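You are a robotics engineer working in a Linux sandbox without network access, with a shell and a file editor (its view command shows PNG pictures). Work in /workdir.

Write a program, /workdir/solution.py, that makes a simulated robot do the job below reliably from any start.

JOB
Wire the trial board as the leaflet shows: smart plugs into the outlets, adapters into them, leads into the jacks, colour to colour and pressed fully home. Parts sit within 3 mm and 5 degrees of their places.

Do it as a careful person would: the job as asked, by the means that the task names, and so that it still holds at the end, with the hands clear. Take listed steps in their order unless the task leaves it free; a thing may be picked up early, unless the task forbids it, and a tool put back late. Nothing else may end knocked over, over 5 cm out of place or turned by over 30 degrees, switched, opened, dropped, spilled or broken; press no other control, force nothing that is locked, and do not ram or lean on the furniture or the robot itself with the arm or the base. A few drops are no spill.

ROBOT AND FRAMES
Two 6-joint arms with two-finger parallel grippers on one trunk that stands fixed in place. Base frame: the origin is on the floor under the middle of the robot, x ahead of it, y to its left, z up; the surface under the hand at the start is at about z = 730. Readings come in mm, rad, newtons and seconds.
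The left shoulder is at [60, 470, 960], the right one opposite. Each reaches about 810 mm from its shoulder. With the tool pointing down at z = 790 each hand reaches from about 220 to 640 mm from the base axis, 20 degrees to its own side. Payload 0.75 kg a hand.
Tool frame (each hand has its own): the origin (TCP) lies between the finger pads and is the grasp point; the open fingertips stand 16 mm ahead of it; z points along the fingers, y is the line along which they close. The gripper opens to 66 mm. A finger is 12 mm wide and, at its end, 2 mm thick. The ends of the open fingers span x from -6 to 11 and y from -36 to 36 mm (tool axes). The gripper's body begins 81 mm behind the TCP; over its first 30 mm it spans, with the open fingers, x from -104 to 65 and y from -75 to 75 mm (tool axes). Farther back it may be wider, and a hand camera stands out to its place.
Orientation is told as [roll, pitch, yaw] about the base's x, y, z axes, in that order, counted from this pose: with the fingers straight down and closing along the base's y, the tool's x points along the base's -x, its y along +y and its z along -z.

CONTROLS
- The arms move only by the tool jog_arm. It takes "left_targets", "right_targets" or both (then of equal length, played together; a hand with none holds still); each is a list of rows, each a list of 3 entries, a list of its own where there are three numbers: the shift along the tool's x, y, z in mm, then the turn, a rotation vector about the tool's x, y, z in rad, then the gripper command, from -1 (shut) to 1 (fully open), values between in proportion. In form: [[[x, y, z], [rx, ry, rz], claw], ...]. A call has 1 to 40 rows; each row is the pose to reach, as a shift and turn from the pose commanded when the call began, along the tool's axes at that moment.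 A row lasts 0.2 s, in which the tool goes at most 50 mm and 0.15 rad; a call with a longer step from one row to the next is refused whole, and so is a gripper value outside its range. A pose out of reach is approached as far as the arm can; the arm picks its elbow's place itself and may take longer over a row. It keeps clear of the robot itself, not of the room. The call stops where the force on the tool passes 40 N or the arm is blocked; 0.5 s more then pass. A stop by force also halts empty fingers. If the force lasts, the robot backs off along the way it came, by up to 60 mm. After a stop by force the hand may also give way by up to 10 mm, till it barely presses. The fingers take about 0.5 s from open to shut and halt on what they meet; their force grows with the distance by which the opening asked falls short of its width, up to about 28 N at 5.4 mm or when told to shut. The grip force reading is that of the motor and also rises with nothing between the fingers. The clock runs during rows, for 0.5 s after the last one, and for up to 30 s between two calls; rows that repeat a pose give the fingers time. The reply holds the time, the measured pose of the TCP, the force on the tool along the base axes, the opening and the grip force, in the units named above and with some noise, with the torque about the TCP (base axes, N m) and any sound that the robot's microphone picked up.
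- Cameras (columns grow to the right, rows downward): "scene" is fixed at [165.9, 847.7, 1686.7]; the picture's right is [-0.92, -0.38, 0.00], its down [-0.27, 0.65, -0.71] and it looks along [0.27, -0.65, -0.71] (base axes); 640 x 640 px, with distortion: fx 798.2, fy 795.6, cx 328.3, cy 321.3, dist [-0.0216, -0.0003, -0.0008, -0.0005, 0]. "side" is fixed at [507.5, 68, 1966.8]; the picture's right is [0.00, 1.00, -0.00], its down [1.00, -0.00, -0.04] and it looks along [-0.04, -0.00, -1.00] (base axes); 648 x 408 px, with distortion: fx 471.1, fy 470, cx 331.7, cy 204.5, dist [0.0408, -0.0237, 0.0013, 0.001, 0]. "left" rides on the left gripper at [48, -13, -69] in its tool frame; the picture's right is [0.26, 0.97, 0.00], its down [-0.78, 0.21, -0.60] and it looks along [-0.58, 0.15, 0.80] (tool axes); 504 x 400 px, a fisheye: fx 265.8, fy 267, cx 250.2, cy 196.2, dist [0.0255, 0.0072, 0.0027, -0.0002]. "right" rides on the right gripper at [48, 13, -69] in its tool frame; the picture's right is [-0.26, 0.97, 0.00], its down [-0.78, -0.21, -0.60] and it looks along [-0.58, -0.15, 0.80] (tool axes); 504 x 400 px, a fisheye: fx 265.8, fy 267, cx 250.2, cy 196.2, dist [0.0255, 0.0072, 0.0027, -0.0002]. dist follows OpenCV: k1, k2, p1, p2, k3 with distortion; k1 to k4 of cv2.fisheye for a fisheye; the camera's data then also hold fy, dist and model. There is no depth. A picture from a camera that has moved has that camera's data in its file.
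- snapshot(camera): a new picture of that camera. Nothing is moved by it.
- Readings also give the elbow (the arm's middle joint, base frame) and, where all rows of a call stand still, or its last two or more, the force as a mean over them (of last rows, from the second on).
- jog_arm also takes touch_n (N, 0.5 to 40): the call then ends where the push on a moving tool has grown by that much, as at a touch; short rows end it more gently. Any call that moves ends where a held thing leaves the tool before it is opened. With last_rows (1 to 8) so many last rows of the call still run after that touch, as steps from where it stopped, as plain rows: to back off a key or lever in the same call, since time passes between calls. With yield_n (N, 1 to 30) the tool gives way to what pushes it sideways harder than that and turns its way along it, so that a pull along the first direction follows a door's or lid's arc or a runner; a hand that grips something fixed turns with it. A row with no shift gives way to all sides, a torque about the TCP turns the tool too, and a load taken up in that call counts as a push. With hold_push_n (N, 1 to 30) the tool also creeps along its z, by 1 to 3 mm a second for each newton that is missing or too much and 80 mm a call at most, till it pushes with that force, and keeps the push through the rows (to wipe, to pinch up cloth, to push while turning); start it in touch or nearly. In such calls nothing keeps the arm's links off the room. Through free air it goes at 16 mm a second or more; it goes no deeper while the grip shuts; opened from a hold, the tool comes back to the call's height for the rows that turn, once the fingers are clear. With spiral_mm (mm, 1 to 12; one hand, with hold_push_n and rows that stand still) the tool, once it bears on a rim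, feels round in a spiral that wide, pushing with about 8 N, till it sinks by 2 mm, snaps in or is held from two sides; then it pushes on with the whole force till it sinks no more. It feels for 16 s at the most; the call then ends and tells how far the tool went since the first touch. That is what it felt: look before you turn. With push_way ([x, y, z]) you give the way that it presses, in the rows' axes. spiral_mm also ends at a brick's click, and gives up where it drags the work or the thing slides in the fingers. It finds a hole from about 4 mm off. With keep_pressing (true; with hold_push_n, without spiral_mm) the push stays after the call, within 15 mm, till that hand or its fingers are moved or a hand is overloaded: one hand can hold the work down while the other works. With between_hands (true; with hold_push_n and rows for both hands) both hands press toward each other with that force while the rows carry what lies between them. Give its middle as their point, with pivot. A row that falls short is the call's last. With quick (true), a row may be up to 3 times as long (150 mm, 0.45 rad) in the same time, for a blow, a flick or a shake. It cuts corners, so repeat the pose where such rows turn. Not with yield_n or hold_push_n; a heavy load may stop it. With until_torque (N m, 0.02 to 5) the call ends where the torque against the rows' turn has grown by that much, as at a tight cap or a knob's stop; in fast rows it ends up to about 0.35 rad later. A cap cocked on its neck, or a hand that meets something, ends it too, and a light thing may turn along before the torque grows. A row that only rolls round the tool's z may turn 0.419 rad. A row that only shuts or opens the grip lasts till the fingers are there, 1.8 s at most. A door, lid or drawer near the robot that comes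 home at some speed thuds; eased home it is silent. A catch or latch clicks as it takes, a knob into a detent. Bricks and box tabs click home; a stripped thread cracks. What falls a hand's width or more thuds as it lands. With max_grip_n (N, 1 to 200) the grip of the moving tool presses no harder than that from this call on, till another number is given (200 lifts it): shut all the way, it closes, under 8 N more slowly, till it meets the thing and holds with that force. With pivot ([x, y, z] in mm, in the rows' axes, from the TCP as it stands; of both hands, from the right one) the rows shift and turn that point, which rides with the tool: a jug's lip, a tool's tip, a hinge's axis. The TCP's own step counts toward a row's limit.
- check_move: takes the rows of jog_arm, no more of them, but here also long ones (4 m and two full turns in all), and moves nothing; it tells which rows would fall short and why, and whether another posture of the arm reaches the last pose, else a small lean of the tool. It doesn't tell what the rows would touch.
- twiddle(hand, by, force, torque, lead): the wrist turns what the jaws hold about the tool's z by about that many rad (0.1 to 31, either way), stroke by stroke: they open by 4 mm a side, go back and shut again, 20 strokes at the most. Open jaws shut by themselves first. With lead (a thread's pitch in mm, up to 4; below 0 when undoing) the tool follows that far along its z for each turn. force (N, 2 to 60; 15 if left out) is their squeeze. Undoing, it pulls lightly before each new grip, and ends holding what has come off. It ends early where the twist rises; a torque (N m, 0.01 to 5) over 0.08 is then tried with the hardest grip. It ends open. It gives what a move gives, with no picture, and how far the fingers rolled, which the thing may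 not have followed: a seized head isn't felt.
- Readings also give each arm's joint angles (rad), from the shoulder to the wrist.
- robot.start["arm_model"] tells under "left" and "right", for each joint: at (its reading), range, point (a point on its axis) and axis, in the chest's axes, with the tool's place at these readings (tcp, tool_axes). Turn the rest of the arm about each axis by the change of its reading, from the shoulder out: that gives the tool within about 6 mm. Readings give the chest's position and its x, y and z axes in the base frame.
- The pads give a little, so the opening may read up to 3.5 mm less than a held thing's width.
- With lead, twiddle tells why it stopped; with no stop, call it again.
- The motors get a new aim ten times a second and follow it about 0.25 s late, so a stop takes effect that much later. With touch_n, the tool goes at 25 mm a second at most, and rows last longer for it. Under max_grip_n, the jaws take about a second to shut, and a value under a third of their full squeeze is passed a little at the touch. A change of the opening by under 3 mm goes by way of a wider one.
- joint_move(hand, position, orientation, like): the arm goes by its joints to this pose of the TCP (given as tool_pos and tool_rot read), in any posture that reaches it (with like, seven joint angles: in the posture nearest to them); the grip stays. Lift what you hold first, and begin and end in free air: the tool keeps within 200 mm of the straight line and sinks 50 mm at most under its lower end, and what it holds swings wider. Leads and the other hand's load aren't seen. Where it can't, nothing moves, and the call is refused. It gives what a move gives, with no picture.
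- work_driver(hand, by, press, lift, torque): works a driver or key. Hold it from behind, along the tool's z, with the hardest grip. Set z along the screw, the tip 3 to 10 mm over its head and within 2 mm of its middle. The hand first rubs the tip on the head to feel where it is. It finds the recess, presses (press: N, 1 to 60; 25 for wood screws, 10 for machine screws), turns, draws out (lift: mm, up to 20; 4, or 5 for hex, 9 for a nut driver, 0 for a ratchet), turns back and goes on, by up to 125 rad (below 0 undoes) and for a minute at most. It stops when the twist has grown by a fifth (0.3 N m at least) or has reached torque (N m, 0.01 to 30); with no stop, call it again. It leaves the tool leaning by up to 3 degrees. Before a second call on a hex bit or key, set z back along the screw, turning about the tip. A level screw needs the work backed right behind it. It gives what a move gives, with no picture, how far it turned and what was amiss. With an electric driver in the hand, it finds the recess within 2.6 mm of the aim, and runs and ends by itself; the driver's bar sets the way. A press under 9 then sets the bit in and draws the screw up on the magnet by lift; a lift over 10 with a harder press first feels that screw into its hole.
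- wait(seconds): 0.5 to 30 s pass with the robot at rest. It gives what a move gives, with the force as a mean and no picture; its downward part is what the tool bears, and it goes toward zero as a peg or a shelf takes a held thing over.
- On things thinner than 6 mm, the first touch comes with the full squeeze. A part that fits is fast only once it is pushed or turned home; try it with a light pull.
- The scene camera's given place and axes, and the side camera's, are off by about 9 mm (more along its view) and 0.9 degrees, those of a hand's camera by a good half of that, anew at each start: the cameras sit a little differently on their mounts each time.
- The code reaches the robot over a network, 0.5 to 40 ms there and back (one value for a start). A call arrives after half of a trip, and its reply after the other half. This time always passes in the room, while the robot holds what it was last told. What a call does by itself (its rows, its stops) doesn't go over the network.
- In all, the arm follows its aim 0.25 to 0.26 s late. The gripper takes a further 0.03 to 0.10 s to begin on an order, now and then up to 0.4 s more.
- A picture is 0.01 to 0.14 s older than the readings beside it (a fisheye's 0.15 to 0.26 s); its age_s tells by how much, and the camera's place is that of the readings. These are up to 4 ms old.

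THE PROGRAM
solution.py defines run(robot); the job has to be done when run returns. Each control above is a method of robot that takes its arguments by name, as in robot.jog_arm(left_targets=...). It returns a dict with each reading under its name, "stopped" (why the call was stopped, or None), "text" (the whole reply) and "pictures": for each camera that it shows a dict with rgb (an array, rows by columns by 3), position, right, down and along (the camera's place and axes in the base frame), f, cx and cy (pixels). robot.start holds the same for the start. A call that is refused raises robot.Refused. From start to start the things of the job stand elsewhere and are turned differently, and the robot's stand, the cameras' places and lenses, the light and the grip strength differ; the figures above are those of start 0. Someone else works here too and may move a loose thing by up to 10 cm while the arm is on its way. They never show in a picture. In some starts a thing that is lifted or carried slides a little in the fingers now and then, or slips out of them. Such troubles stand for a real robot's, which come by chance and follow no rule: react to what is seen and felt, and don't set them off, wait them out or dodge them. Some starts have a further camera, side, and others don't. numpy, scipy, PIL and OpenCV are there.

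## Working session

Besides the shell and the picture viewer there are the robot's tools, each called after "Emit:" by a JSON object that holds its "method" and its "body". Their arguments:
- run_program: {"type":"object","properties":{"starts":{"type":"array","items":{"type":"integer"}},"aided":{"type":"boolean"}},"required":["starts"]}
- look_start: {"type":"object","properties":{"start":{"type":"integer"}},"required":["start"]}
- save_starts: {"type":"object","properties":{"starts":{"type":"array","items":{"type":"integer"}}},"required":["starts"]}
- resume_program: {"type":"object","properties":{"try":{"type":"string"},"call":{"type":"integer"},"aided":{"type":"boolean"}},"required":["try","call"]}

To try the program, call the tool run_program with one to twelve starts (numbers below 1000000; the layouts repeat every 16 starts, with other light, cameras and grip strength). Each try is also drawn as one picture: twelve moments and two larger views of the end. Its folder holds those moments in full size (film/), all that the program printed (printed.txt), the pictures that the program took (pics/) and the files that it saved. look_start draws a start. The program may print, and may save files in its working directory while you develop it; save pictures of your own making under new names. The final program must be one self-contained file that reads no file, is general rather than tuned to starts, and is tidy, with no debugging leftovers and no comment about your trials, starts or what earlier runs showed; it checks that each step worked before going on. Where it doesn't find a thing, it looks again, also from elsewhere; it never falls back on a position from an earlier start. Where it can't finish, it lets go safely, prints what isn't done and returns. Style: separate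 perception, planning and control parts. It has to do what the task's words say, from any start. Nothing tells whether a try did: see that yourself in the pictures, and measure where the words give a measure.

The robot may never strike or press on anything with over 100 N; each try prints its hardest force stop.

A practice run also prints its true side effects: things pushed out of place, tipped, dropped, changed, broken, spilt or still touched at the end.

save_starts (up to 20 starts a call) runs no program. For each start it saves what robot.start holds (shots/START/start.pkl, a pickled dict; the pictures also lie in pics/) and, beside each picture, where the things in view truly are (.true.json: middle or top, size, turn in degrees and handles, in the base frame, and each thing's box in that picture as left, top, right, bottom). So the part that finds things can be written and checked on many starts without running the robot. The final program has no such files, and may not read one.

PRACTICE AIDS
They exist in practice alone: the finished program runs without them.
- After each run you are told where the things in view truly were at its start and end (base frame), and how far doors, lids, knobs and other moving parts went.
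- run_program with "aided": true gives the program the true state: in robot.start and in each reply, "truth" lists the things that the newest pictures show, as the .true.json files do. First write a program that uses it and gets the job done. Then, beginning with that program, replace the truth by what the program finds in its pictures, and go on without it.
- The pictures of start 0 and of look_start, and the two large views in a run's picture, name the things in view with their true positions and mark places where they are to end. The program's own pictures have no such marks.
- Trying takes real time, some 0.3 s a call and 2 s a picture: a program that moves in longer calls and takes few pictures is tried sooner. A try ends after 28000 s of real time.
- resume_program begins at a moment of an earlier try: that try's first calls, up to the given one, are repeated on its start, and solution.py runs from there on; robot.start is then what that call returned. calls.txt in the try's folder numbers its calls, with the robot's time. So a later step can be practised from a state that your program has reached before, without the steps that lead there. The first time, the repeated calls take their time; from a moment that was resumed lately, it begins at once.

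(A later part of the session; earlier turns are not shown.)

```bash
cd /workdir; cat src/c_models.py src/k_arm.py src/l_hand.py
```

```text
# =============================================================================
# Models of the things. Blades point down and barrel tips along +x; a plug's
# origin is where it bears on its socket, and a socket's origin is that point too.
# =============================================================================

TABLE_Z = 730.0
OUTLETS = {colour: shift(0, y, 40.0) for colour, y in zip(("blue", "red", "green"), (-65, 0, 65))}
ADAPTER_SEAT = shift(-0.9, 0, 37.5)  # in the smart plug's axes
JACKS = {colour: shift(-4.75, y, 41.3) for colour, y in zip(("blue", "green", "red"), (-124, -174, -224))}


def slots(x, y, z):
    return [decal(span(x, 4.5), span(y - 6.35, 2.2), z, "hole"), decal(span(x, 5.3), span(y + 6.35, 2.2), z, "hole")]


def board_shape():
    """The board, about the point of the table that lies under its middle outlet."""
    solids = [block((-50, 59.3), (-264.7, 109.5), (0, 11.4), "wood"),
              block(span(0, 35.2), span(0, 96.5), (11.4, 17.9), "slate", 3, rims=(0,)),
              block((7.3, 51.8), (-247.4, -100.7), (11.4, 60.3), "grey", rims=(1,))]
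    for colour in COLOURS:
        y = OUTLETS[colour][1, 3]
        solids += [block(span(0, 33.9), span(y, 29.8), (17.9, 39), "white", 2.7, rims=(1,)),
                   decal((-46.9, -37.3), span(y, 24), 11.4, colour)] + slots(0, y, 39)
        x, y = JACKS[colour][:2, 3]
        solids += [block((x, 7.3), span(y, 15.55), span(41.2, 15.45), colour),
                   loft(circle(x + 0.1, y, 41.3, 4.1), circle(x - 0.05, y, 41.3, 4.1), "hole", (1,), False, True)]
    return Shape(solids, 2.5)


def blades():
    return [block(span(0, 3.2), span(y, 0.75), (-16, 0), "metal", rims=(), sides=False) for y in (-6.35, 6.35)]


def banded_case(xs, half_width, levels, radius, proud, bevel, material, colour):
    """A rounded case with a bevelled top and a coloured band that stands a little proud of it."""
    ys, wider = span(0, half_width), np.array([-1, 1])
    cap = [rectangle(xs, ys, levels[2], radius), rectangle(xs, ys, levels[3] - bevel, radius),
           rectangle(xs - bevel * wider, ys - bevel * wider, levels[3], radius - bevel)]
    lines = list(zip(cap[0], cap[1])) + [line for rim in cap for line in zip(rim, np.roll(rim, 1, 0))]
    return [block(xs, ys, levels[:2], material, radius),
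            block(xs + proud * wider, ys + proud * wider, levels[1:3], colour, radius + proud),
            Solid(np.concatenate(cap), material, lines)]


def smart_plug_solids(colour):
    return (banded_case((-36, 26), 17.95, (0.1, 3.9, 29, 36), 4.7, 0.05, 0.2, "white", colour) + slots(0, 0, 36)
            + [decal((-32.2, -23.9), span(0, 9.05), 36, "button", 2)] + blades())


def adapter_solids(colour):
    return (banded_case((-35.5, 19.8), 15.35, (0.4, 4.65, 25.8, 32), 3.6, 0.2, 1.4, "black", colour)
            + [decal((-29.7, 6.6), span(0, 12), 32, colour),
               loft(circle(-35.7, 0, 19.05, 4), circle(-46.5, 0, 19.05, 1.95), "black", (0,))] + blades())


def barrel_plug_solids(colour):
    sections = [rectangle(span(0, 6.32), span(0, 6.32), x, 1.9)[:, [2, 0, 1]] for x in (-26.75, 0)]
    return [loft(*sections, colour), loft(circle(-26.75, 0, 0, 4.2), circle(-37, 0, 0, 2.35), colour, (1,)),
            loft(circle(0, 0, 0, 2.8), circle(9.5, 0, 0, 2.8), "metal", (1,)),
            loft(circle(-37, 0, 0, 1.45), circle(-42, 0, 0, 1.45), "black", ())]


def box_points(box, counts=(3, 3, 3)):
    return np.stack(np.meshgrid(*map(np.linspace, box[0], box[1], counts)), -1).reshape(-1, 3)


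def headed(poses, degrees):
    """Each of the poses turned about the upright by each of the angles."""
    return np.array([turn(EZ, angle * DEG) @ T for T in poses for angle in degrees])


class Kind:
    """One sort of plug.

    case: its box without prongs; way, prong: direction and length of the push into its socket;
    forces: the pushes (N) with which it is pressed home, one after the other;
    rests: the directions, in its own axes, that point down when it is laid on the table; falls: others that may;
    pinches: closing axes, each with the point that comes to 'pad' in the tool's axes, the best for pushing first;
    holder: the block that it stands in.
    """

    def __init__(self, name, solids, case, way, prong, forces, rests, falls, pinches, pad, holder=None):
        self.name, self.way, self.prong, self.forces, self.pinches = name, way, prong, forces, pinches
        self.rolls = bool(way[0])
        self.shapes = {colour: Shape(solids(colour), 1.5) for colour in COLOURS}
        self.pad = np.array(pad, float)
        self.case = np.array(case, float).T
        self.middle = self.case.mean(0)
        self.bulk = np.array([self.shapes["red"].low, self.shapes["red"].high])
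        self.outline = np.r_[box_points(self.case), [prong * way]]
        self.holder = holder and Shape([block(*holder, (-21, 0), "brown", rims=(), sides=False)])
        self.rests, self.falls = ([self.resting(unit(np.array(down, float))) for down in downs] for downs in (rests, falls))
        self.lying_poses = headed(self.rests + self.falls, range(0, 360, 15))
        self.leaning_poses = headed([self.resting(down) for down in unit(box_points([[-1] * 3, [1] * 3], (4, 4, 4)))], range(0, 360, 20))
        self.usual_poses = headed([shift(-self.middle[0], 0, TABLE_Z + 21)], range(-60, 61, 12)) if holder else self.lying_poses

    def resting(self, down):
        """Pose on the table with the case's middle over the base frame's origin."""
        axis = np.cross(down, -EZ) if abs(down[2]) < 0.999 else EY
        T = turn(unit(axis), np.arccos(-down[2])) @ shift(*-self.middle)
        return shift(z=TABLE_Z - apply(T, self.shapes["red"].corners)[:, 2].min()) @ T

    def righted(self, T):
        """Of the poses that look like this one, the most upright."""
        quarters = range(4 if self.rolls else 1)
        return max((T @ turn(EX, quarter * 90 * DEG) for quarter in quarters), key=lambda T: T[2, 2])

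    def levelled(self, T):
        """The pose without its roll, for a plug that may be gripped however it has rolled."""
        return T @ turn(EX, -np.arctan2(T[2, 1], T[2, 2])) if self.rolls else T

    def turned(self, T, axis, degrees):
        """The pose turned about the case's middle by each of the angles."""
        return [T @ shift(*self.middle) @ turn(axis, angle * DEG) @ shift(*-self.middle) for angle in degrees]

    def rollings(self, T):
        return self.turned(T, EX, (0, 22, -22, 45)) if self.rolls else [T]

    def lookalikes(self, T):
        """Poses that are easily taken for this one."""
        if self.rolls:
            return self.turned(T, EY, (-18, 18)) + self.turned(T, EZ, (180,))
        return (self.turned(T, EX, (90, 180, 270))
                + self.turned(self.turned(T, EZ, (180,))[0], EX, (0, 90, 180, 270)))

    def stable(self, T):
        """Whether it would stay so on the bare table."""
        return max(rest[2, :3] @ T[2, :3] for rest in self.rests + self.falls + [np.eye(4)]) > np.cos(12 * DEG)

    def grounded(self, T):
        """The pose brought right onto the table, if it is nearly there."""
        height = apply(T, self.shapes["red"].corners)[:, 2].min() - TABLE_Z
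        return shift(z=-height) @ T if height < 7 else T

    def tip(self, lie):
        """For a pose in the socket's axes: the offset of the prongs' tip across the mouth, and its distance from it."""
        point = apply(lie, self.prong * self.way)
        return point - (point @ self.way) * self.way, -point @ self.way

    def entered(self, lie):
        miss, distance = self.tip(lie)
        return distance < -2.5 and norm(miss) < 5

    def gap(self, lie):
        """How far it is from being home."""
        return -lie[:3, 3] @ self.way

    def seated(self, lie):
        return self.gap(lie) < 1.6 and norm(rot_log(self.levelled(lie)[:3, :3])) < 4 * DEG


SMART_PLUG = Kind("smart plug", smart_plug_solids, ((-36, 26), (-18, 18), (0, 36)), -EZ, 16, (13, 19, 23, 24, 24, 25),
                  [(16, 0, -22), (-16, 0, -32)], [EY, -EY, EZ, EX, -EX],
                  [(EY, (4, 0, 18)), (EY, (-4, 0, 18)), (EY, (-20, 0, 20)), (EZ, (-17, 0, 18))], (3, 0, 8), (span(0, 45), span(0, 35)))
ADAPTER = Kind("adapter", adapter_solids, ((-35.7, 20), (-15.5, 15.5), (0, 32)), -EZ, 13.7, (13, 19, 22, 24, 24),
               [(16, 0, -16.5), (-16, 0, -31.5)], [EY, -EY, EZ, EX],
               [(EY, (4, 0, 16)), (EY, (-3, 0, 17)), (EY, (-12, 0, 18)), (EY, (-24, 0, 20)), (EY, (-30, 0, 25)),
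                (EY, (-35, 0, 29)), (EZ, (-17, 0, 16))], (3, 0, 8), (span(0, 30), span(0, 42)))
BARREL_PLUG = Kind("barrel plug", barrel_plug_solids, ((-26.75, 0), span(0, 6.5), span(0, 6.5)), EX, 9.5, (4, 8, 12, 16, 19, 22),
                   [-EZ], [(0, 1, -2), (0, -1, -2)], [(EY, (-15, 0, 2.5))], (3, 0, 12.5))
KINDS = (SMART_PLUG, ADAPTER, BARREL_PLUG)


def finger_solids(side, gap):
    """One finger in the tool's axes: a wedge, its knuckle and its root."""
    def place(points):
        return (np.array(points, float) + (0, gap / 2, 0)) * (1, side, 1)

    tip = place([(8.2, 0, 18), (-0.8, 0, 18), (8.2, 1, 18), (-0.8, 1, 18)])
    heel = place([(19.4, 4.7, -35), (-25.8, 6.2, -49.4), (19.4, 21.7, -35), (-25.8, 24, -49.4)])
    root = place([(x, y, -55) for x in (-24.3, 19.3) for y in (6.6, 24.3)])
    lines = [(tip[0], tip[1]), (tip[1], 0.2 * tip[1] + 0.8 * heel[1]), (tip[2], 0.1 * tip[2] + 0.9 * heel[2])]
    angles = np.arange(12) * np.pi / 6
    knuckle = [place([(19.7 + 9.5 * np.cos(a), y, -46 + 9.5 * np.sin(a)) for a in angles]) for y in (5.5, 24)]
    return [Solid(np.r_[tip, heel, root], "finger", lines), loft(*knuckle, "finger", (), False),
            Solid(place([(x, y, z) for x in (-20.3, 19.3) for y in (6.6, 24.5) for z in (-81, -55)]), "finger")]


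@lru_cache(maxsize=None)
def fingers_shape(gap):
    return Shape(finger_solids(1, gap) + finger_solids(-1, gap), 1.0)


BOARD = board_shape()
BOARD_BOXES = np.array([[(-50, -265, 0), (60, 110, 11.5)], [(-35, -96.5, 0), (35, 96.5, 39)],
                        [(7, -248, 0), (52, -100, 60.5)], [(-5, -240, 25), (8, -108, 57)]])
BEHIND_LEAFLET = np.array([(195, -450), (700, 70)])  # in the board's axes; its drawings would seem to lie there
HANGING_LEAD = np.array([(-110, -12, -75), (-45, 12, 20)])
PLINTH = np.array([(-400, -900, 0), (185, 900, 835)])


# =============================================================================
# Control: one soft arm, in the angles of its own readings
# =============================================================================

class Arm:
    """Friction makes each joint trail its command by an amount that depends on the way it last went.

    The commands lead by that amount; what is still missing is learnt as a trim.
    """

    ROW_SHIFT, ROW_TURN = 45.0, 0.14
    RUN_UP = np.array([0.004, 0.012, 0.012, 0.006, 0.006, 0.006])
    STIFFNESS = np.array([260.0, 260.0, 210.0, 40.0, 40.0, 20.0])  # N m / rad

    def __init__(self, robot, hand, linkage):
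        self.robot, self.hand, self.linkage = robot, hand, linkage
        self.claw = 1.0
        self.snaps = 0
        self.adrift = True
        self.trim = np.zeros((2, 6))
        self.way = np.ones(6, int)
        self.take(robot.start)
        self.aim = self.angles
        self.command = self.pose

    def take(self, reply):
        hand = self.hand
        self.pose = read_tool_pose(reply, hand)
        self.angles = self.linkage.solve(self.pose)
        self.posture = list(reply[hand + "_joint angles"])
        self.force = np.array(reply[hand + "_force"], float)
        self.gap = reply[hand + "_finger_gap"]
        self.snaps += any("heard" in line and ("snap" in line or "click" in line) for line in reply["text"].splitlines())

    def lead(self, angles, way):
        """Command minus reading of each joint while it goes down (way 0) or up (way 1)."""
        stretch = norm(self.linkage.to_wrist(self.linkage.forward(angles))[:2]) / 500
        usual = np.array([[-0.002, -0.046 * stretch, -0.014, -0.003, -0.002, -0.002],
                          [0.002, -0.006 * stretch, 0.002, 0.001, 0.002, 0.002]])
        return (usual + self.trim)[way, np.arange(6)]

    def rebase(self):
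        """Makes the commanded pose known; the hand has to be in free air."""
        goal = self.linkage.forward(self.angles + self.lead(self.angles, self.way))
        orientation = Rotation.from_matrix(goal[:3, :3] @ TOOL_DOWN).as_euler("xyz")
        try:
            self.take(self.robot.joint_move(hand=self.hand, position=goal[:3, 3].tolist(),
                                            orientation=orientation.tolist(), like=self.posture))
            self.command, self.aim, self.adrift = goal, self.angles, False
        except self.robot.Refused:
            pass

    def send(self, commands):
        """Plays commanded poses; raises Blocked where the robot stops or falls short."""
        rows, last = [], self.command
        for command in commands:
            distance, angle = separation(last, command)
            count = int(max(distance / self.ROW_SHIFT, angle / self.ROW_TURN)) + 1
            rows += [blend(last, command, (i + 1) / count) for i in range(count)]
            last = command
        for first in range(0, len(rows), 40):
            batch = rows[first:first + 40]
            twists = [pose_twist(inv(self.command) @ row) for row in batch]
            targets = [[t[:3].tolist(), t[3:].tolist(), self.claw] for t in twists]
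            try:
                reply = self.robot.jog_arm(**{self.hand + "_targets": targets})
            except self.robot.Refused as refusal:
                self.aim = self.angles
                raise Blocked(str(refusal))
            self.take(reply)
            self.command = batch[-1]
            if reply["stopped"] or "out of reach" in reply["text"]:
                self.command, self.aim, self.adrift = self.pose, self.angles, True
                raise Blocked(reply["stopped"] or "the %s arm fell short" % self.hand)

    def commands(self, path, pace):
        """Commanded poses that take the joints through the path, about 'pace' mm to a row."""
        commands, last = [], self.aim
        for goal in path:
            distance, angle = separation(self.linkage.forward(last), self.linkage.forward(goal))
            count = int(max(distance / pace, max(angle, np.abs(goal - last).max()) / min(0.12, pace / 200))) + 1
            self.way = np.where(np.abs(goal - last) > 0.001, goal > last, self.way).astype(int)
            for angles in np.linspace(last, goal, count + 1)[1:]:
                commands.append(self.linkage.forward(angles + self.lead(angles, self.way)))
            last = goal
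        self.aim = last
        return commands

    def move(self, path, pace=35.0):
        commands = self.commands(path, pace)
        self.send(commands + commands[-1:])

    def home_in(self, before, goal, within, tries=4):
        """Comes to the goal from the side of 'before', again and again, till the reading is right there."""
        run_up = np.where(goal >= before, 1, -1) * np.maximum(np.abs(goal - before), self.RUN_UP)
        for _ in range(tries):
            commands = self.commands([goal - run_up], 15) + self.commands([goal], 5)
            self.send(commands + commands[-1:])
            self.trim[self.way, np.arange(6)] += np.clip(goal - self.angles, -0.02, 0.02)
            self.trim = np.clip(self.trim, -0.04, 0.04)
            distance, angle = separation(self.pose, self.linkage.forward(goal))
            if distance + 40 * angle < within:
                break

    def press(self, way, force):
        """Leads the joints beyond the aim by what it takes to push along this way (base axes) and no other."""
        push, jacobian = self.linkage.forward(self.aim)[:3, :3].T @ way, self.linkage.jacobian(self.aim)
        motion = np.linalg.lstsq(jacobian, np.r_[push, 0, 0, 0], rcond=None)[0]
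        self.way = np.where(np.abs(motion) > 2e-4, motion > 0, self.way).astype(int)
        torques = 1e-3 * force * push @ jacobian[:3]
        command = self.linkage.forward(self.aim + self.lead(self.aim, self.way) + torques / self.STIFFNESS)
        count = int(separation(self.command, command)[0] / 3) + 1
        self.send([blend(self.command, command, min((i + 1) / count, 1)) for i in range(count + 1)])

    def open_to(self, gap):
        """Sets the opening for the moves to come."""
        self.claw = float(np.clip(gap / 33 - 1, -1, 1))

    def grip(self, gap):
        self.open_to(gap)
        self.send([self.command] * 3)


class Hand:
    """An arm with its camera and its load, moved by true poses of the tool."""

    def __init__(self, robot, name, world):
        self.name, self.world = name, world
        self.side = 1 if name == "left" else -1
        self.model = world.calibration.arms[name]
        self.arm = Arm(robot, name, self.model.linkage)
        self.eye = Eye(robot, name, self.model)
        self.load = None
        self.grasp = np.eye(4)
        self.width = 0.0

    @property
    def tool(self):
        return self.model.tool(self.arm.angles)

    @property
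    def aim(self):
        return self.model.tool(self.arm.aim)

    @property
    def gripping(self):
        return abs(self.arm.gap - self.width) < 4.5

    @property
    def askew(self):
        """Whether the fingers hold a plug by its edges."""
        return self.load.kind.rolls and self.arm.gap > self.width - 0.4

    @property
    def level_grasp(self):
        return unrolled(self.load.kind, self.grasp)

    def look(self):
        return self.eye.look(self.arm.gap)

    def outline(self):
        """Points on the hand and its load, in the tool's axes."""
        points = hand_points(max(self.arm.gap, 33 * (self.arm.claw + 1)))
        return np.r_[points, apply(inv(self.grasp), self.load.kind.outline)] if self.load else points

    def angles_for(self, tool):
        angles, linkage = self.model.angles(tool), self.model.linkage
        if linkage.spare_reach(tool) < 1.5 or (angles < linkage.limits[0]).any() or (angles > linkage.limits[1]).any():
            raise Trouble("a pose is out of the %s arm's reach" % self.name)
        return angles

    def travel(self, tool, pace=35.0):
        """Goes to a pose by a path that keeps clear of all that is known."""
        path = [self.angles_for(tool)]
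        if self.world.board is not None:
            path = route(self.model, Obstacles(self.world, leads=True), self.outline(), self.arm.aim, path[0])
        self.arm.move(path, pace)
        if self.arm.adrift:
            self.arm.rebase()

    def glide(self, tool, pace=8.0):
        """Goes to a pose on a straight line."""
        start = self.aim
        count = int(separation(start, tool)[0] / 20) + 1
        self.arm.move([self.angles_for(blend(start, tool, (i + 1) / count)) for i in range(count)], pace)

    def slide(self, step, pace=8.0):
        """Goes on from its aim by a step along the base axes."""
        self.glide(moved_by(self.aim, step), pace)

    def home_in(self, before, tool, within, tries):
        self.arm.home_in(self.angles_for(before), self.angles_for(tool), within, tries)

    def press(self, tool, way, force):
        self.arm.aim = self.angles_for(tool)
        self.arm.press(way, force)

    def draw_back(self, distance):
        self.glide(within_reach(self.model.linkage, self.aim @ shift(z=-distance)))

    def take(self, part, width):
        self.arm.grip(0)
        self.load, self.width, part.held = part, width, True
        self.grasp = squared(part.kind, inv(part.kind.levelled(part.pose)) @ self.tool)

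    def let_go(self):
        """Opens the fingers and draws them back."""
        part, self.load = self.load, None
        part.pose, part.held = self.tool @ inv(self.grasp), False
        self.arm.grip(max(self.width, self.arm.gap) + SPARE_OPENING)
        self.draw_back(APPROACH)

    def park(self):
        parked = looking_pose((330, 430 * self.side, 970), 0)
        if separation(self.tool, parked)[0] > 30:
            self.travel(parked, 42.0)
```

```bash
cd /workdir; ls runs | tail -30; cat dev/brief.sh dev/drop.sh dev/mk.sh dev/full.sh; cat dev/show.py dev/seats.py
```

```text
017_start25
017_start26
017_start27
017_start28
017_start30
017_start31
018_start32
018_start33
018_start34
018_start36
018_start37
018_start38
018_start40
018_start43
018_start45
018_start46
018_start51
018_start61
019_start100
019_start101
019_start102
019_start103
019_start104
019_start105
019_start106
019_start107
019_start108
019_start109
019_start110
019_start113
#!/bin/bash
# key lines of a dbg.txt (V=1: also tips and presses); optional from/to call numbers
if [ -n "$V" ]; then X='^$'; else X='  tip\|  press\|  search'; fi
awk -v a=${2:-0} -v b=${3:-99999} '$1>=a && $1<=b' $1/dbg.txt | grep -v ' board q0.[789]\| board q1' | grep -v 'fit [a-z].*q\(0.[89]\|1.0\)' | grep -v '  alikes [0-9]\|  home \|  grasp q\|  lie ' | grep -v 'board None' | grep -v "$X" | sed 's/  */ /g;s/\[ /[/g;s/ \]/]/g;s/ smart plug/S/;s/ adapter/A/;s/ barrel plug/B/;s/-0\. /0 /g;s/0\. /0 /g;s/(the readings are from.*//;s/; the commanded pose.*//;s/up\[0 0 1.\] //;s/ g\[[^]]*\]//;s/the force on the tool passed its limit at //' | uniq | cut -c1-150
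#!/bin/bash
# dev/drop.sh nS nA nB budget
cd /workdir; printf "\nDROPS=((SMART_PLUG,$1),(ADAPTER,$2),(BARREL_PLUG,$3));BUDGET=$4\n" > /tmp/cfg.py; dev/mk.sh dev/rec.py dev/state.py dev/hooks.py /tmp/cfg.py dev/drops.py
#!/bin/bash
# dev/mk.sh extra files... -> solution.py
cd /workdir; cat src/*.py "$@" > solution.py; python3 -m py_compile solution.py && wc -l solution.py
#!/bin/bash
cd /workdir; dev/mk.sh dev/rec.py dev/state.py dev/hooks.py dev/e9.py
# dev/show.py run cols scale callnumbers... : pictures with fitted dots
exec(open('/workdir/dev/lib.py').read())
L=pickle.load(open(sys.argv[1]+'/log.pkl','rb'));cols=int(sys.argv[2]);sc=float(sys.argv[3]);want=list(map(int,sys.argv[4:]));n=0;ims={}
for e in L['log']:
    if e['name']!='note':
        n+=1
        if e['name']=='snapshot' and n in want:
            ims[n]=cv2.resize(cv2.cvtColor(np.ascontiguousarray(e['reply']['pictures'][e['kw']['camera']]['rgb']),cv2.COLOR_RGB2BGR),None,fx=sc,fy=sc,interpolation=cv2.INTER_CUBIC);cv2.putText(ims[n],str(n),(25,15),0,.5,(0,0,255),2)
    elif 'dots' in e and n in ims and not os.environ.get('BARE'):
        for x,y,t in e['dots']: cv2.circle(ims[n],(int(((x+.5)*sc-.5)*8),int(((y+.5)*sc-.5)*8)),6,(0,255,255) if t>.25 else (255,0,255),-1,cv2.LINE_AA,3)
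I=list(ims.values());cv2.imwrite('/workdir/v/a.png',stack([stack(I[i:i+cols],1) for i in range(0,len(I),cols)]))
import sys,re,numpy as np
G={}
for r in sys.argv[1:]:
    last={}
    for l in open(r+'/dbg.txt'):
        m=re.match(r'(\d+) SEAT (\w+) (smart|adapter|barrel)[a-z ]*\[([^\]]*)\] \[([^\]]*)\] (.*)',l)
        if m: last[m[2],m[3]]=(m[1],np.array(m[4].split(),float),np.array(m[5].split(),float),m[6])
    for (c,k),(n,p,a,t) in last.items():
        g=-p[0] if k=='barrel' else p[2];G.setdefault(k,[]).append(g)
        if g>(1.0 if k=='barrel' else .75): print(r[5:],n,c,k,p,a,t)
for k,g in G.items(): print(k,len(g),np.round(np.percentile(g,[5,25,50,75,90,95]),1))
```

```bash
cd /workdir; python3 dev/seats.py runs/019_* ; echo; python3 dev/seats.py runs/018_*; ls runs/019_start108 runs/019_start100; cat dev/hooks.py dev/drops.py
```

```text
019_start100 685 green adapter [1.4 0.  1.4] [ 0.2  3.2 -0.2] seated snapped
019_start102 503 green adapter [ 1.2 -0.2  1.2] [-0.2  2.2  0.4] seated snapped
019_start103 537 green barrel [-1.2 -0.   0.7] [ 2.1 -0.8 -0.2] seated snapped
019_start104 550 red barrel [-1.2 -0.6  0.5] [-6.4 -0.1 -2. ] seated snapped
019_start104 633 green barrel [-1.2 -0.4  0.6] [-9.1 -0.6 -1.1] seated snapped
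019_start105 267 blue adapter [ 0.5 -0.1  1.5] [0.2 3.5 0.5] seated snapped
019_start107 550 blue barrel [-1.2 -0.5  0.9] [-8.  -0.2 -1.2] seated snapped
019_start107 579 red barrel [-1.1 -0.2 -0.2] [-37.1  -0.1  -0.6] seated snapped
019_start107 627 green barrel [-1.2  0.1 -1.7] [-26.4  -0.5  -0.9] seated snapped
019_start110 581 green adapter [1.  0.4 2.4] [0.1 2.9 0.1] NOT SEATED snapped
019_start113 438 green adapter [ 0.6 -0.2  0.8] [-0.5 -0.8 -0.2] seated snapped
smart 34 [-0.   0.   0.2  0.3  0.4  0.4]
adapter 29 [0.  0.2 0.4 0.6 1.2 1.5]
barrel 18 [-0.   0.9  1.   1.2  1.2  1.2]

018_start32 354 blue barrel [-1.1 -0.7  0.8] [-8.8 -0.6 -1.5] seated snapped
018_start33 421 green adapter [ 0.9 -0.5  1.2] [ 0.   0.3 -0. ] seated snapped
018_start33 1587 red barrel [-1.5 -0.6  1. ] [-11.1  -0.6  -1.3] seated snapped
018_start36 352 green adapter [ 0.3 -0.4  1. ] [-0.1 -0.3 -0.2] seated snapped
018_start36 474 green barrel [-1.2 -0.2 -0.7] [ 2.3 -0.5 -0.6] seated snapped
018_start37 315 green adapter [ 0.3 -0.1  0.8] [-0.  -0.7 -0.2] seated snapped
018_start37 445 green barrel [-1.2 -0.6  0.7] [-10.6  -0.3  -1.9] seated snapped
018_start38 320 blue barrel [-1.1 -0.6  0.5] [-6.7  0.4 -1.5] seated snapped
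018_start38 343 red barrel [-1.4 -0.7  0.3] [-7.3 -1.  -1.8] seated snapped
018_start38 394 green barrel [-1.3 -0.4  0.8] [-7.9 -1.2 -1.4] seated snapped
018_start40 361 blue barrel [-1.3 -0.8  1.1] [-9.8 -0.9 -1.8] seated snapped
018_start40 391 red barrel [-1.1 -0.1  0.6] [ 1.5 -0.3 -0.6] seated snapped
018_start43 439 green barrel [-1.4 -0.2 -1.4] [-38.7   0.7  -0.8] seated snapped
018_start45 350 blue barrel [-1.3  0.3 -1.6] [26.4 -0.3  0.2] seated snapped
018_start46 397 green adapter [0.1 0.2 0.8] [-0.6 -0.6  0.1] seated snapped
018_start46 428 blue barrel [-1.3 -0.8  1.1] [-9.8 -0.9 -1.8] seated snapped
018_start46 573 green barrel [-1.2 -0.7  0.2] [-10.7  -0.7  -0.7] seated snapped
018_start51 418 blue barrel [-1.2 -0.5  0.7] [-10.3  -0.6  -1.1] seated snapped
018_start51 498 green barrel [-1.1  0.2 -0.3] [ 0.9  0.2 -0.3] seated snapped
smart 36 [-0.1  0.1  0.1  0.2  0.4  0.5]
adapter 35 [-0.   0.2  0.4  0.5  0.8  0.9]
barrel 32 [0.6 0.8 1.  1.2 1.3 1.4]
runs/019_start100:
calls.txt
ckpt_103.pkl
ckpt_20.pkl
ckpt_247.pkl
ckpt_340.pkl
ckpt_438.pkl
ckpt_54.pkl
ckpt_605.pkl
ckpt_685.pkl
ckpt_724.pkl
ckpt_755.pkl
dbg.txt
film
film.png
log.part_aa
log.part_ab
log.part_ac
log.part_ad
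log.part_ae
log.pkl
pics
printed.txt
solution.py

runs/019_start108:
calls.txt
ckpt_142.pkl
ckpt_16.pkl
ckpt_41.pkl
ckpt_410.pkl
ckpt_461.pkl
ckpt_605.pkl
ckpt_95.pkl
dbg.txt
film
film.png
log.part_aa
log.part_ab
log.part_ac
log.part_ad
log.pkl
pics
printed.txt
solution.py
import sys
_print=print
def shape_name(sh):
    for i,k in enumerate(KINDS):
        if sh is k.holder: return (i,'holder')
        for c in COLOURS:
            if sh is k.shapes[c]: return (i,c)
    return 'board'
def _hooks(robot):
    np.set_printoptions(precision=1,suppress=True,linewidth=200)
    LOG=open('dbg.txt','w')
    def log(*a): _print(len([e for e in robot.log if e['name']!='note']),*a,file=LOG,flush=True)
    globals()['log']=log;globals()['print']=lambda *a:(log('PRINT',*a),_print(*a) if 'Done:' in str(a) or 'done:' in str(a) else 0)
    def dots(f):
        o=f.outline
        if len(o)<8: return np.zeros((0,3))
        m=o.linearise(f.view)[0];return np.c_[o.origin+m[:,None]*o.normal,o.match(m,2.)[1]].astype(np.float32)
    def note(s,view,part,f):
        robot.note(fit=part.name,dots=dots(f),view=f.view,q=f.quality,mount=view.mount,glare=view.photo.glare,held=part.held,camera=view.camera,tool=view.tool,holder=part.holder,others=[(shape_name(b[0]),b[1]) for b in s.bodies([part])])
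    def wrap(cls,name):
        def deco(g):
            f=getattr(cls,name);setattr(cls,name,lambda *a,**k:g(f,*a,**k))
        return deco
    fits=[]
    @wrap(World,'fit_part')
    def _(f,s,view,part,*a,**k): r=f(s,view,part,*a,**k);fits.append((part,r));return r
    @wrap(World,'refit')
    def _(f,s,view,part,guesses,*a,**k):
        fits.clear();guess=guesses[0];r=f(s,view,part,guesses,*a,**k);b=r or max((x[1] for x in fits),key=lambda x:x.merit);note(s,view,part,b);t=pose_twist(inv(guess)@b.pose)
        log(f"  fit{'' if r else ' FAILED'} {part.name} q{b.quality:.2f} n{b.count:.0f} sup{b.support:.2f} x{len(fits)} d",t[:3],t[3:]/DEG,f'z{b.pose[2,3]:.0f} roll{np.arctan2(b.pose[2,1],b.pose[2,2])/DEG:.0f}');return r
    @wrap(World,'weigh_lookalikes')
    def _(f,s,view,part,fit,*a):
        n=len(fits);m=part.margin;r=f(s,view,part,fit,*a)
        if not part.kind.rolls: log('  alikes'+' FLIP'*(r is not fit),f'{m:.1f}>{part.margin:.1f}',' '.join(f"{x.quality:.2f}{'' if part.kind.stable(x.pose) else 'u'}" for x in [fit]+[y[1] for y in fits[n:]]))
        return r
    @wrap(Calibration,'add')
    def _(f,s,*a):
        w=s.sightings[:];f(s,*a)
        if any(x[3] is not y[3] for x,y in zip(w[:16],s.sightings)): log('UPSET',a[0])
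    @wrap(World,'measure_grasp')
    def _(f,s,view,part,g,*a):
        fits.clear()
        try: r=f(s,view,part,g,*a)
        except Trouble: log('  grasp FAILED');raise
        t=pose_twist(g@inv(r));T=view.tool@inv(r);F=[x[1] for x in fits];b=min(F,key=lambda x:norm(x.pose[:3,3]-T[:3,3]));note(s,view,part,b)
        log(f"  {'SLID' if a[1] and (norm(t[:3])>1.5 or norm(t[3:])>3*DEG) else 'grasp'} q{b.quality:.2f}",t[:3],t[3:]/DEG);return r
    @wrap(World,'lie_in')
    def _(f,s,view,p,S):
        r=f(s,view,p,S);log('  lie',p.name,*(() if r is None else (r[:3,3],rot_log(r[:3,:3])/DEG)));return r
    @wrap(World,'search')
    def _(f,s,view,parts,*a):
        fits.clear();t=_time.process_time();f(s,view,parts,*a);o=''
        for p in parts:
            F=[x[1] for x in fits if x[0] is p]
            if F: b=max(F,key=lambda x:x.merit);note(s,view,p,b);o+=f" {p.name[:7]} q{b.quality:.2f} m{b.merit:.0f}={p.merit:.0f}"
        log('  search',o,f'{_time.process_time()-t:.0f}s')
    @wrap(World,'fit_board')
    def _(f,s,view,*a,**k):
        r=f(s,view,*a,**k)
        if r: robot.note(fit='board',dots=dots(r),view=r.view,q=r.quality)
        log('  board'+'+'*bool(a[0]),r and f'q{r.quality:.2f} n{r.count:.0f} s{r.surprise:.0f}');return r
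    @wrap(Job,'sight_socket')
    def _(f,s,hand,*a):
        S,lie=f(s,hand,*a);k=hand.load.kind;m,d=k.tip(lie);log('  tip',m[np.abs(k.way)<.5],f'd {d:.1f} rot',rot_log(lie[:3,:3])/DEG,'F',hand.arm.force,'snaps',hand.arm.snaps);return S,lie
    @wrap(Job,'check_seat')
    def _(f,s,hand,p):
        f(s,hand,p);log('SEAT',p.name,p.lie[:3,3],rot_log(p.lie[:3,:3])/DEG,'seated' if p.seated else 'NOT SEATED','snapped' if p.snapped else 'NO SNAP')
    def traced(cls,name,show):
        @wrap(cls,name)
        def _(f,s,*a,**k): log(name.upper(),show(s,*a));return f(s,*a,**k)
    traced(Job,'pick',lambda s,p,n,g,w:f"{p.name} {n} at {p.pose[:3,3]} y{heading(p.pose)/DEG:.0f} up{p.pose[2,:3]} g{g[:3,3]} pitch {np.arctan2(g[0,2],-g[2,2])/DEG:.0f}{'' if g[1,1]>.9 else '*'}")
    traced(Job,'put_down',lambda s,h,st:f"{st[:3,3]} y{heading(st)/DEG:.0f} up{st[2,:3]} gap {h.arm.gap}")
    traced(Job,'lay_aside',lambda s,h:'');traced(Job,'inspect',lambda s:'');traced(Job,'locate',lambda s,p:p.name);traced(Job,'insert',lambda s,h:f"{h.load.name} {h.name} gap {h.arm.gap} grasp {rot_log(h.grasp[:3,:3]@TOOL_DOWN)/DEG}")
    @wrap(Arm,'press')
    def _(f,s,w,F): log('  press',f"{F:.0f}");f(s,w,F)
    traced(GraspPlan,'snatch',lambda s,p:'')
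    @wrap(Job,'install')
    def _(f,s,p):
        _pickle.dump(get_state(s,robot.start),open(f"ckpt_{len([e for e in robot.log if e['name']!='note'])}.pkl",'wb'))
        f(s,p)
    @wrap(Arm,'home_in')
    def _(f,s,b,g,*a,**k):
        n=len(robot.log);f(s,b,g,*a,**k);log('  home',len(robot.log)-n,s.pose[:3,3]-s.linkage.forward(g)[:3,3],round(separation(s.pose,s.linkage.forward(g))[1]/DEG,1),'trim',s.trim[s.way,np.arange(6)]*1e3)


_run=run
class _Budget(BaseException): pass
def run(robot):
    rng=np.random.default_rng(int(abs(np.sum(robot.start['left_tool_pos'])+np.sum(robot.start['right_force']))*1000))
    robot=Recorder(robot);_hooks(robot)
    todo={}
    for kind,n in DROPS:
        for c in rng.permutation(COLOURS)[:n]: todo["%s %s"%(c,kind.name)]=int(rng.integers(1,3))
    log('DROPS',todo)
    travel=Hand.travel
    def tr(s,tool,pace=35.):
        if len([e for e in robot.log if e['name']!='note'])>BUDGET: raise _Budget()
        if s.load and s.load.name in todo and separation(s.tool,tool)[0]>50:
            todo[s.load.name]-=1
            if todo[s.load.name]==0:
                path=[s.arm.aim]+route(s.model,Obstacles(s.world,leads=True),s.outline(),s.arm.aim,s.angles_for(tool))
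                fine=np.concatenate([np.linspace(a,b,int(np.abs(b-a).max()/.05)+2)[1:] for a,b in zip(path,path[1:])])
                s.arm.move(list(fine[:max(1,int(len(fine)*rng.uniform(.25,.9)))]),pace)
                log('DROP',s.load.name,s.tool[:3,3]);s.arm.grip(s.width+14);s.arm.grip(0)
                raise Blocked('dropped')
        travel(s,tool,pace)
    Hand.travel=tr
    try: _run(robot)
    except _Budget: _print('out of budget')
    finally: robot.save()
```

```bash
cd /workdir; dev/brief.sh runs/019_start108 500 600 | head -60; python3 dev/show.py runs/019_start108 3 1.2 $(awk '$1>=520 && $1<=550' runs/019_start108/calls.txt | grep snapshot | awk '{print $1}' | tr -d ':' | head -6); head -3 runs/019_start108/calls.txt
```

```text
500 PICK greenA left at [380.8 365.3 749.1] y10 up[0 -1. -0.2] pitch -90*
505 alikes FLIP 0.1>0.3 0.83u 0.45u 0.71 0.52u 0.87u 0.35u 0.77 0.41u
505 fit greenA q0.77 n269 sup0.87 x9 d [-14.7 1. 32.3] [-1.3 -179.6 -12.] z744 roll-83
514 PRINT the fingers did not close on the greenA
514 PICK greenA left at [361.9 389.5 743.9] y-170 up[0 -1. 0.1] pitch 90*
516 alikes FLIP 0.3>0.5 0.83 0.24 0.89 0.20 0.88 0.27 0.96 0.23
516 PRINT the greenA has moved
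516 LOCATE greenA
518 PICK greenA left at [341.2 421.4 745.9] y5 up[0 -1. -0.] pitch -90*
526 PUT_DOWN [272.9 115. 745.5] y-100 up[0 -1. 0.] gap 33.0
528 fit greenA q0.71 n265 sup0.87 x3 d [0.2 -0.5 -0.1] [-1.5 0.3 -0.7] z769 roll-92
532 fit greenA q0.77 n309 sup0.88 x9 d [2.8 -3.5 -1.3] [1.4 -3.3 0.1] z749 roll-89
532 PICK greenA left at [271.2 112.5 749.1] y-97 up[0 -1. 0.] pitch 90*
534 fit greenA q0.73 n256 sup0.86 x9 d [2.1 -2. 1.4] [-1.8 1.4 -1.8] z748 roll-90
536 fit FAILED greenA q0.61 n247 sup0.76 x10 d [-1.6 -1.4 -1.5] [0.1 2.9 0.2] z748 roll-90
536 PRINT the greenA is not where it was
536 LOCATE greenA
539 PICK greenA left at [267. 113. 746.8] y-96 up[0 -1. -0.] pitch 90*
542 fit FAILED greenA q0.60 n334 sup0.81 x10 d [1.9 -2.1 1.7] [1.5 0.7 -0.7] z749 roll-91
542 PRINT the greenA is not where it was
542 LOCATE greenA
545 PICK greenA left at [266.6 113.7 747.1] y-96 up[0 -1. -0.] pitch 90*
548 fit FAILED greenA q0.61 n337 sup0.82 x10 d [2.3 -2.1 2.6] [1.5 0.5 -0.4] z749 roll-91
548 PRINT the greenA is not where it was
548 LOCATE greenA
551 PICK greenA left at [267.1 112.7 746.5] y-96 up[0 -1. -0.] pitch 90*
554 fit FAILED greenA q0.58 n336 sup0.81 x10 d [1. -2.2 1.1] [0.7 0.6 -0.6] z749 roll-91
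554 PRINT the greenA is not where it was
554 LOCATE greenA
557 PICK greenA left at [267.4 112.7 746.7] y-96 up[0 -1. -0.] pitch 90*
560 fit FAILED greenA q0.58 n325 sup0.82 x10 d [1.5 -2. 1.] [0.7 0.7 -0.7] z749 roll-91
560 PRINT the greenA is not where it was
560 LOCATE greenA
563 PICK greenA left at [267. 113.1 746.9] y-96 up[0 -1. -0.] pitch 90*
566 fit FAILED greenA q0.60 n336 sup0.81 x10 d [1.8 -2.5 1.3] [1. 0.4 -0.4] z749 roll-91
566 PRINT the greenA is not where it was
566 LOCATE greenA
569 PICK greenA left at [266.9 113.3 746.8] y-96 up[0 -1. -0.] pitch 90*
572 fit FAILED greenA q0.59 n337 sup0.81 x10 d [1.9 -2. 1.8] [1.2 0.6 -0.3] z749 roll-91
572 PRINT the greenA is not where it was
572 LOCATE greenA
575 PICK greenA left at [267.1 113.2 747.] y-96 up[0 -1. -0.] pitch 90*
578 fit FAILED greenA q0.58 n322 sup0.83 x10 d [1.9 -2.2 1.2] [0.5 0.8 -1.5] z749 roll-91
578 PRINT the greenA is not where it was
578 LOCATE greenA
581 PICK greenA left at [267.3 113.1 747.] y-96 up[0 -1. -0.] pitch 90*
584 fit FAILED greenA q0.59 n335 sup0.81 x10 d [1.1 -1.3 0.2] [0.5 0.7 -0.3] z748 roll-92
584 PRINT the greenA is not where it was
584 LOCATE greenA
587 PICK greenA left at [266.8 113.3 747.2] y-96 up[0 -1. -0.] pitch 90*
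590 fit FAILED greenA q0.58 n332 sup0.83 x10 d [1.7 -2.1 0.6] [0.4 0.9 -0.8] z749 roll-92
590 PRINT the greenA is not where it was
590 LOCATE greenA
593 PICK greenA left at [267. 113.6 747.] y-96 up[0 -1. -0.] pitch 90*
596 fit FAILED greenA q0.59 n325 sup0.83 x10 d [2.1 -2.5 1.] [0.7 0.7 -0.9] z749 roll-91
596 PRINT the greenA is not where it was
596 LOCATE greenA
599 PICK greenA left at [266.8 113.2 746.9] y-96 up[0 -1. -0.] pitch 90*
1 0.8 s joint_move
2 1.5 s joint_move
3 4.0 s jog_arm
```

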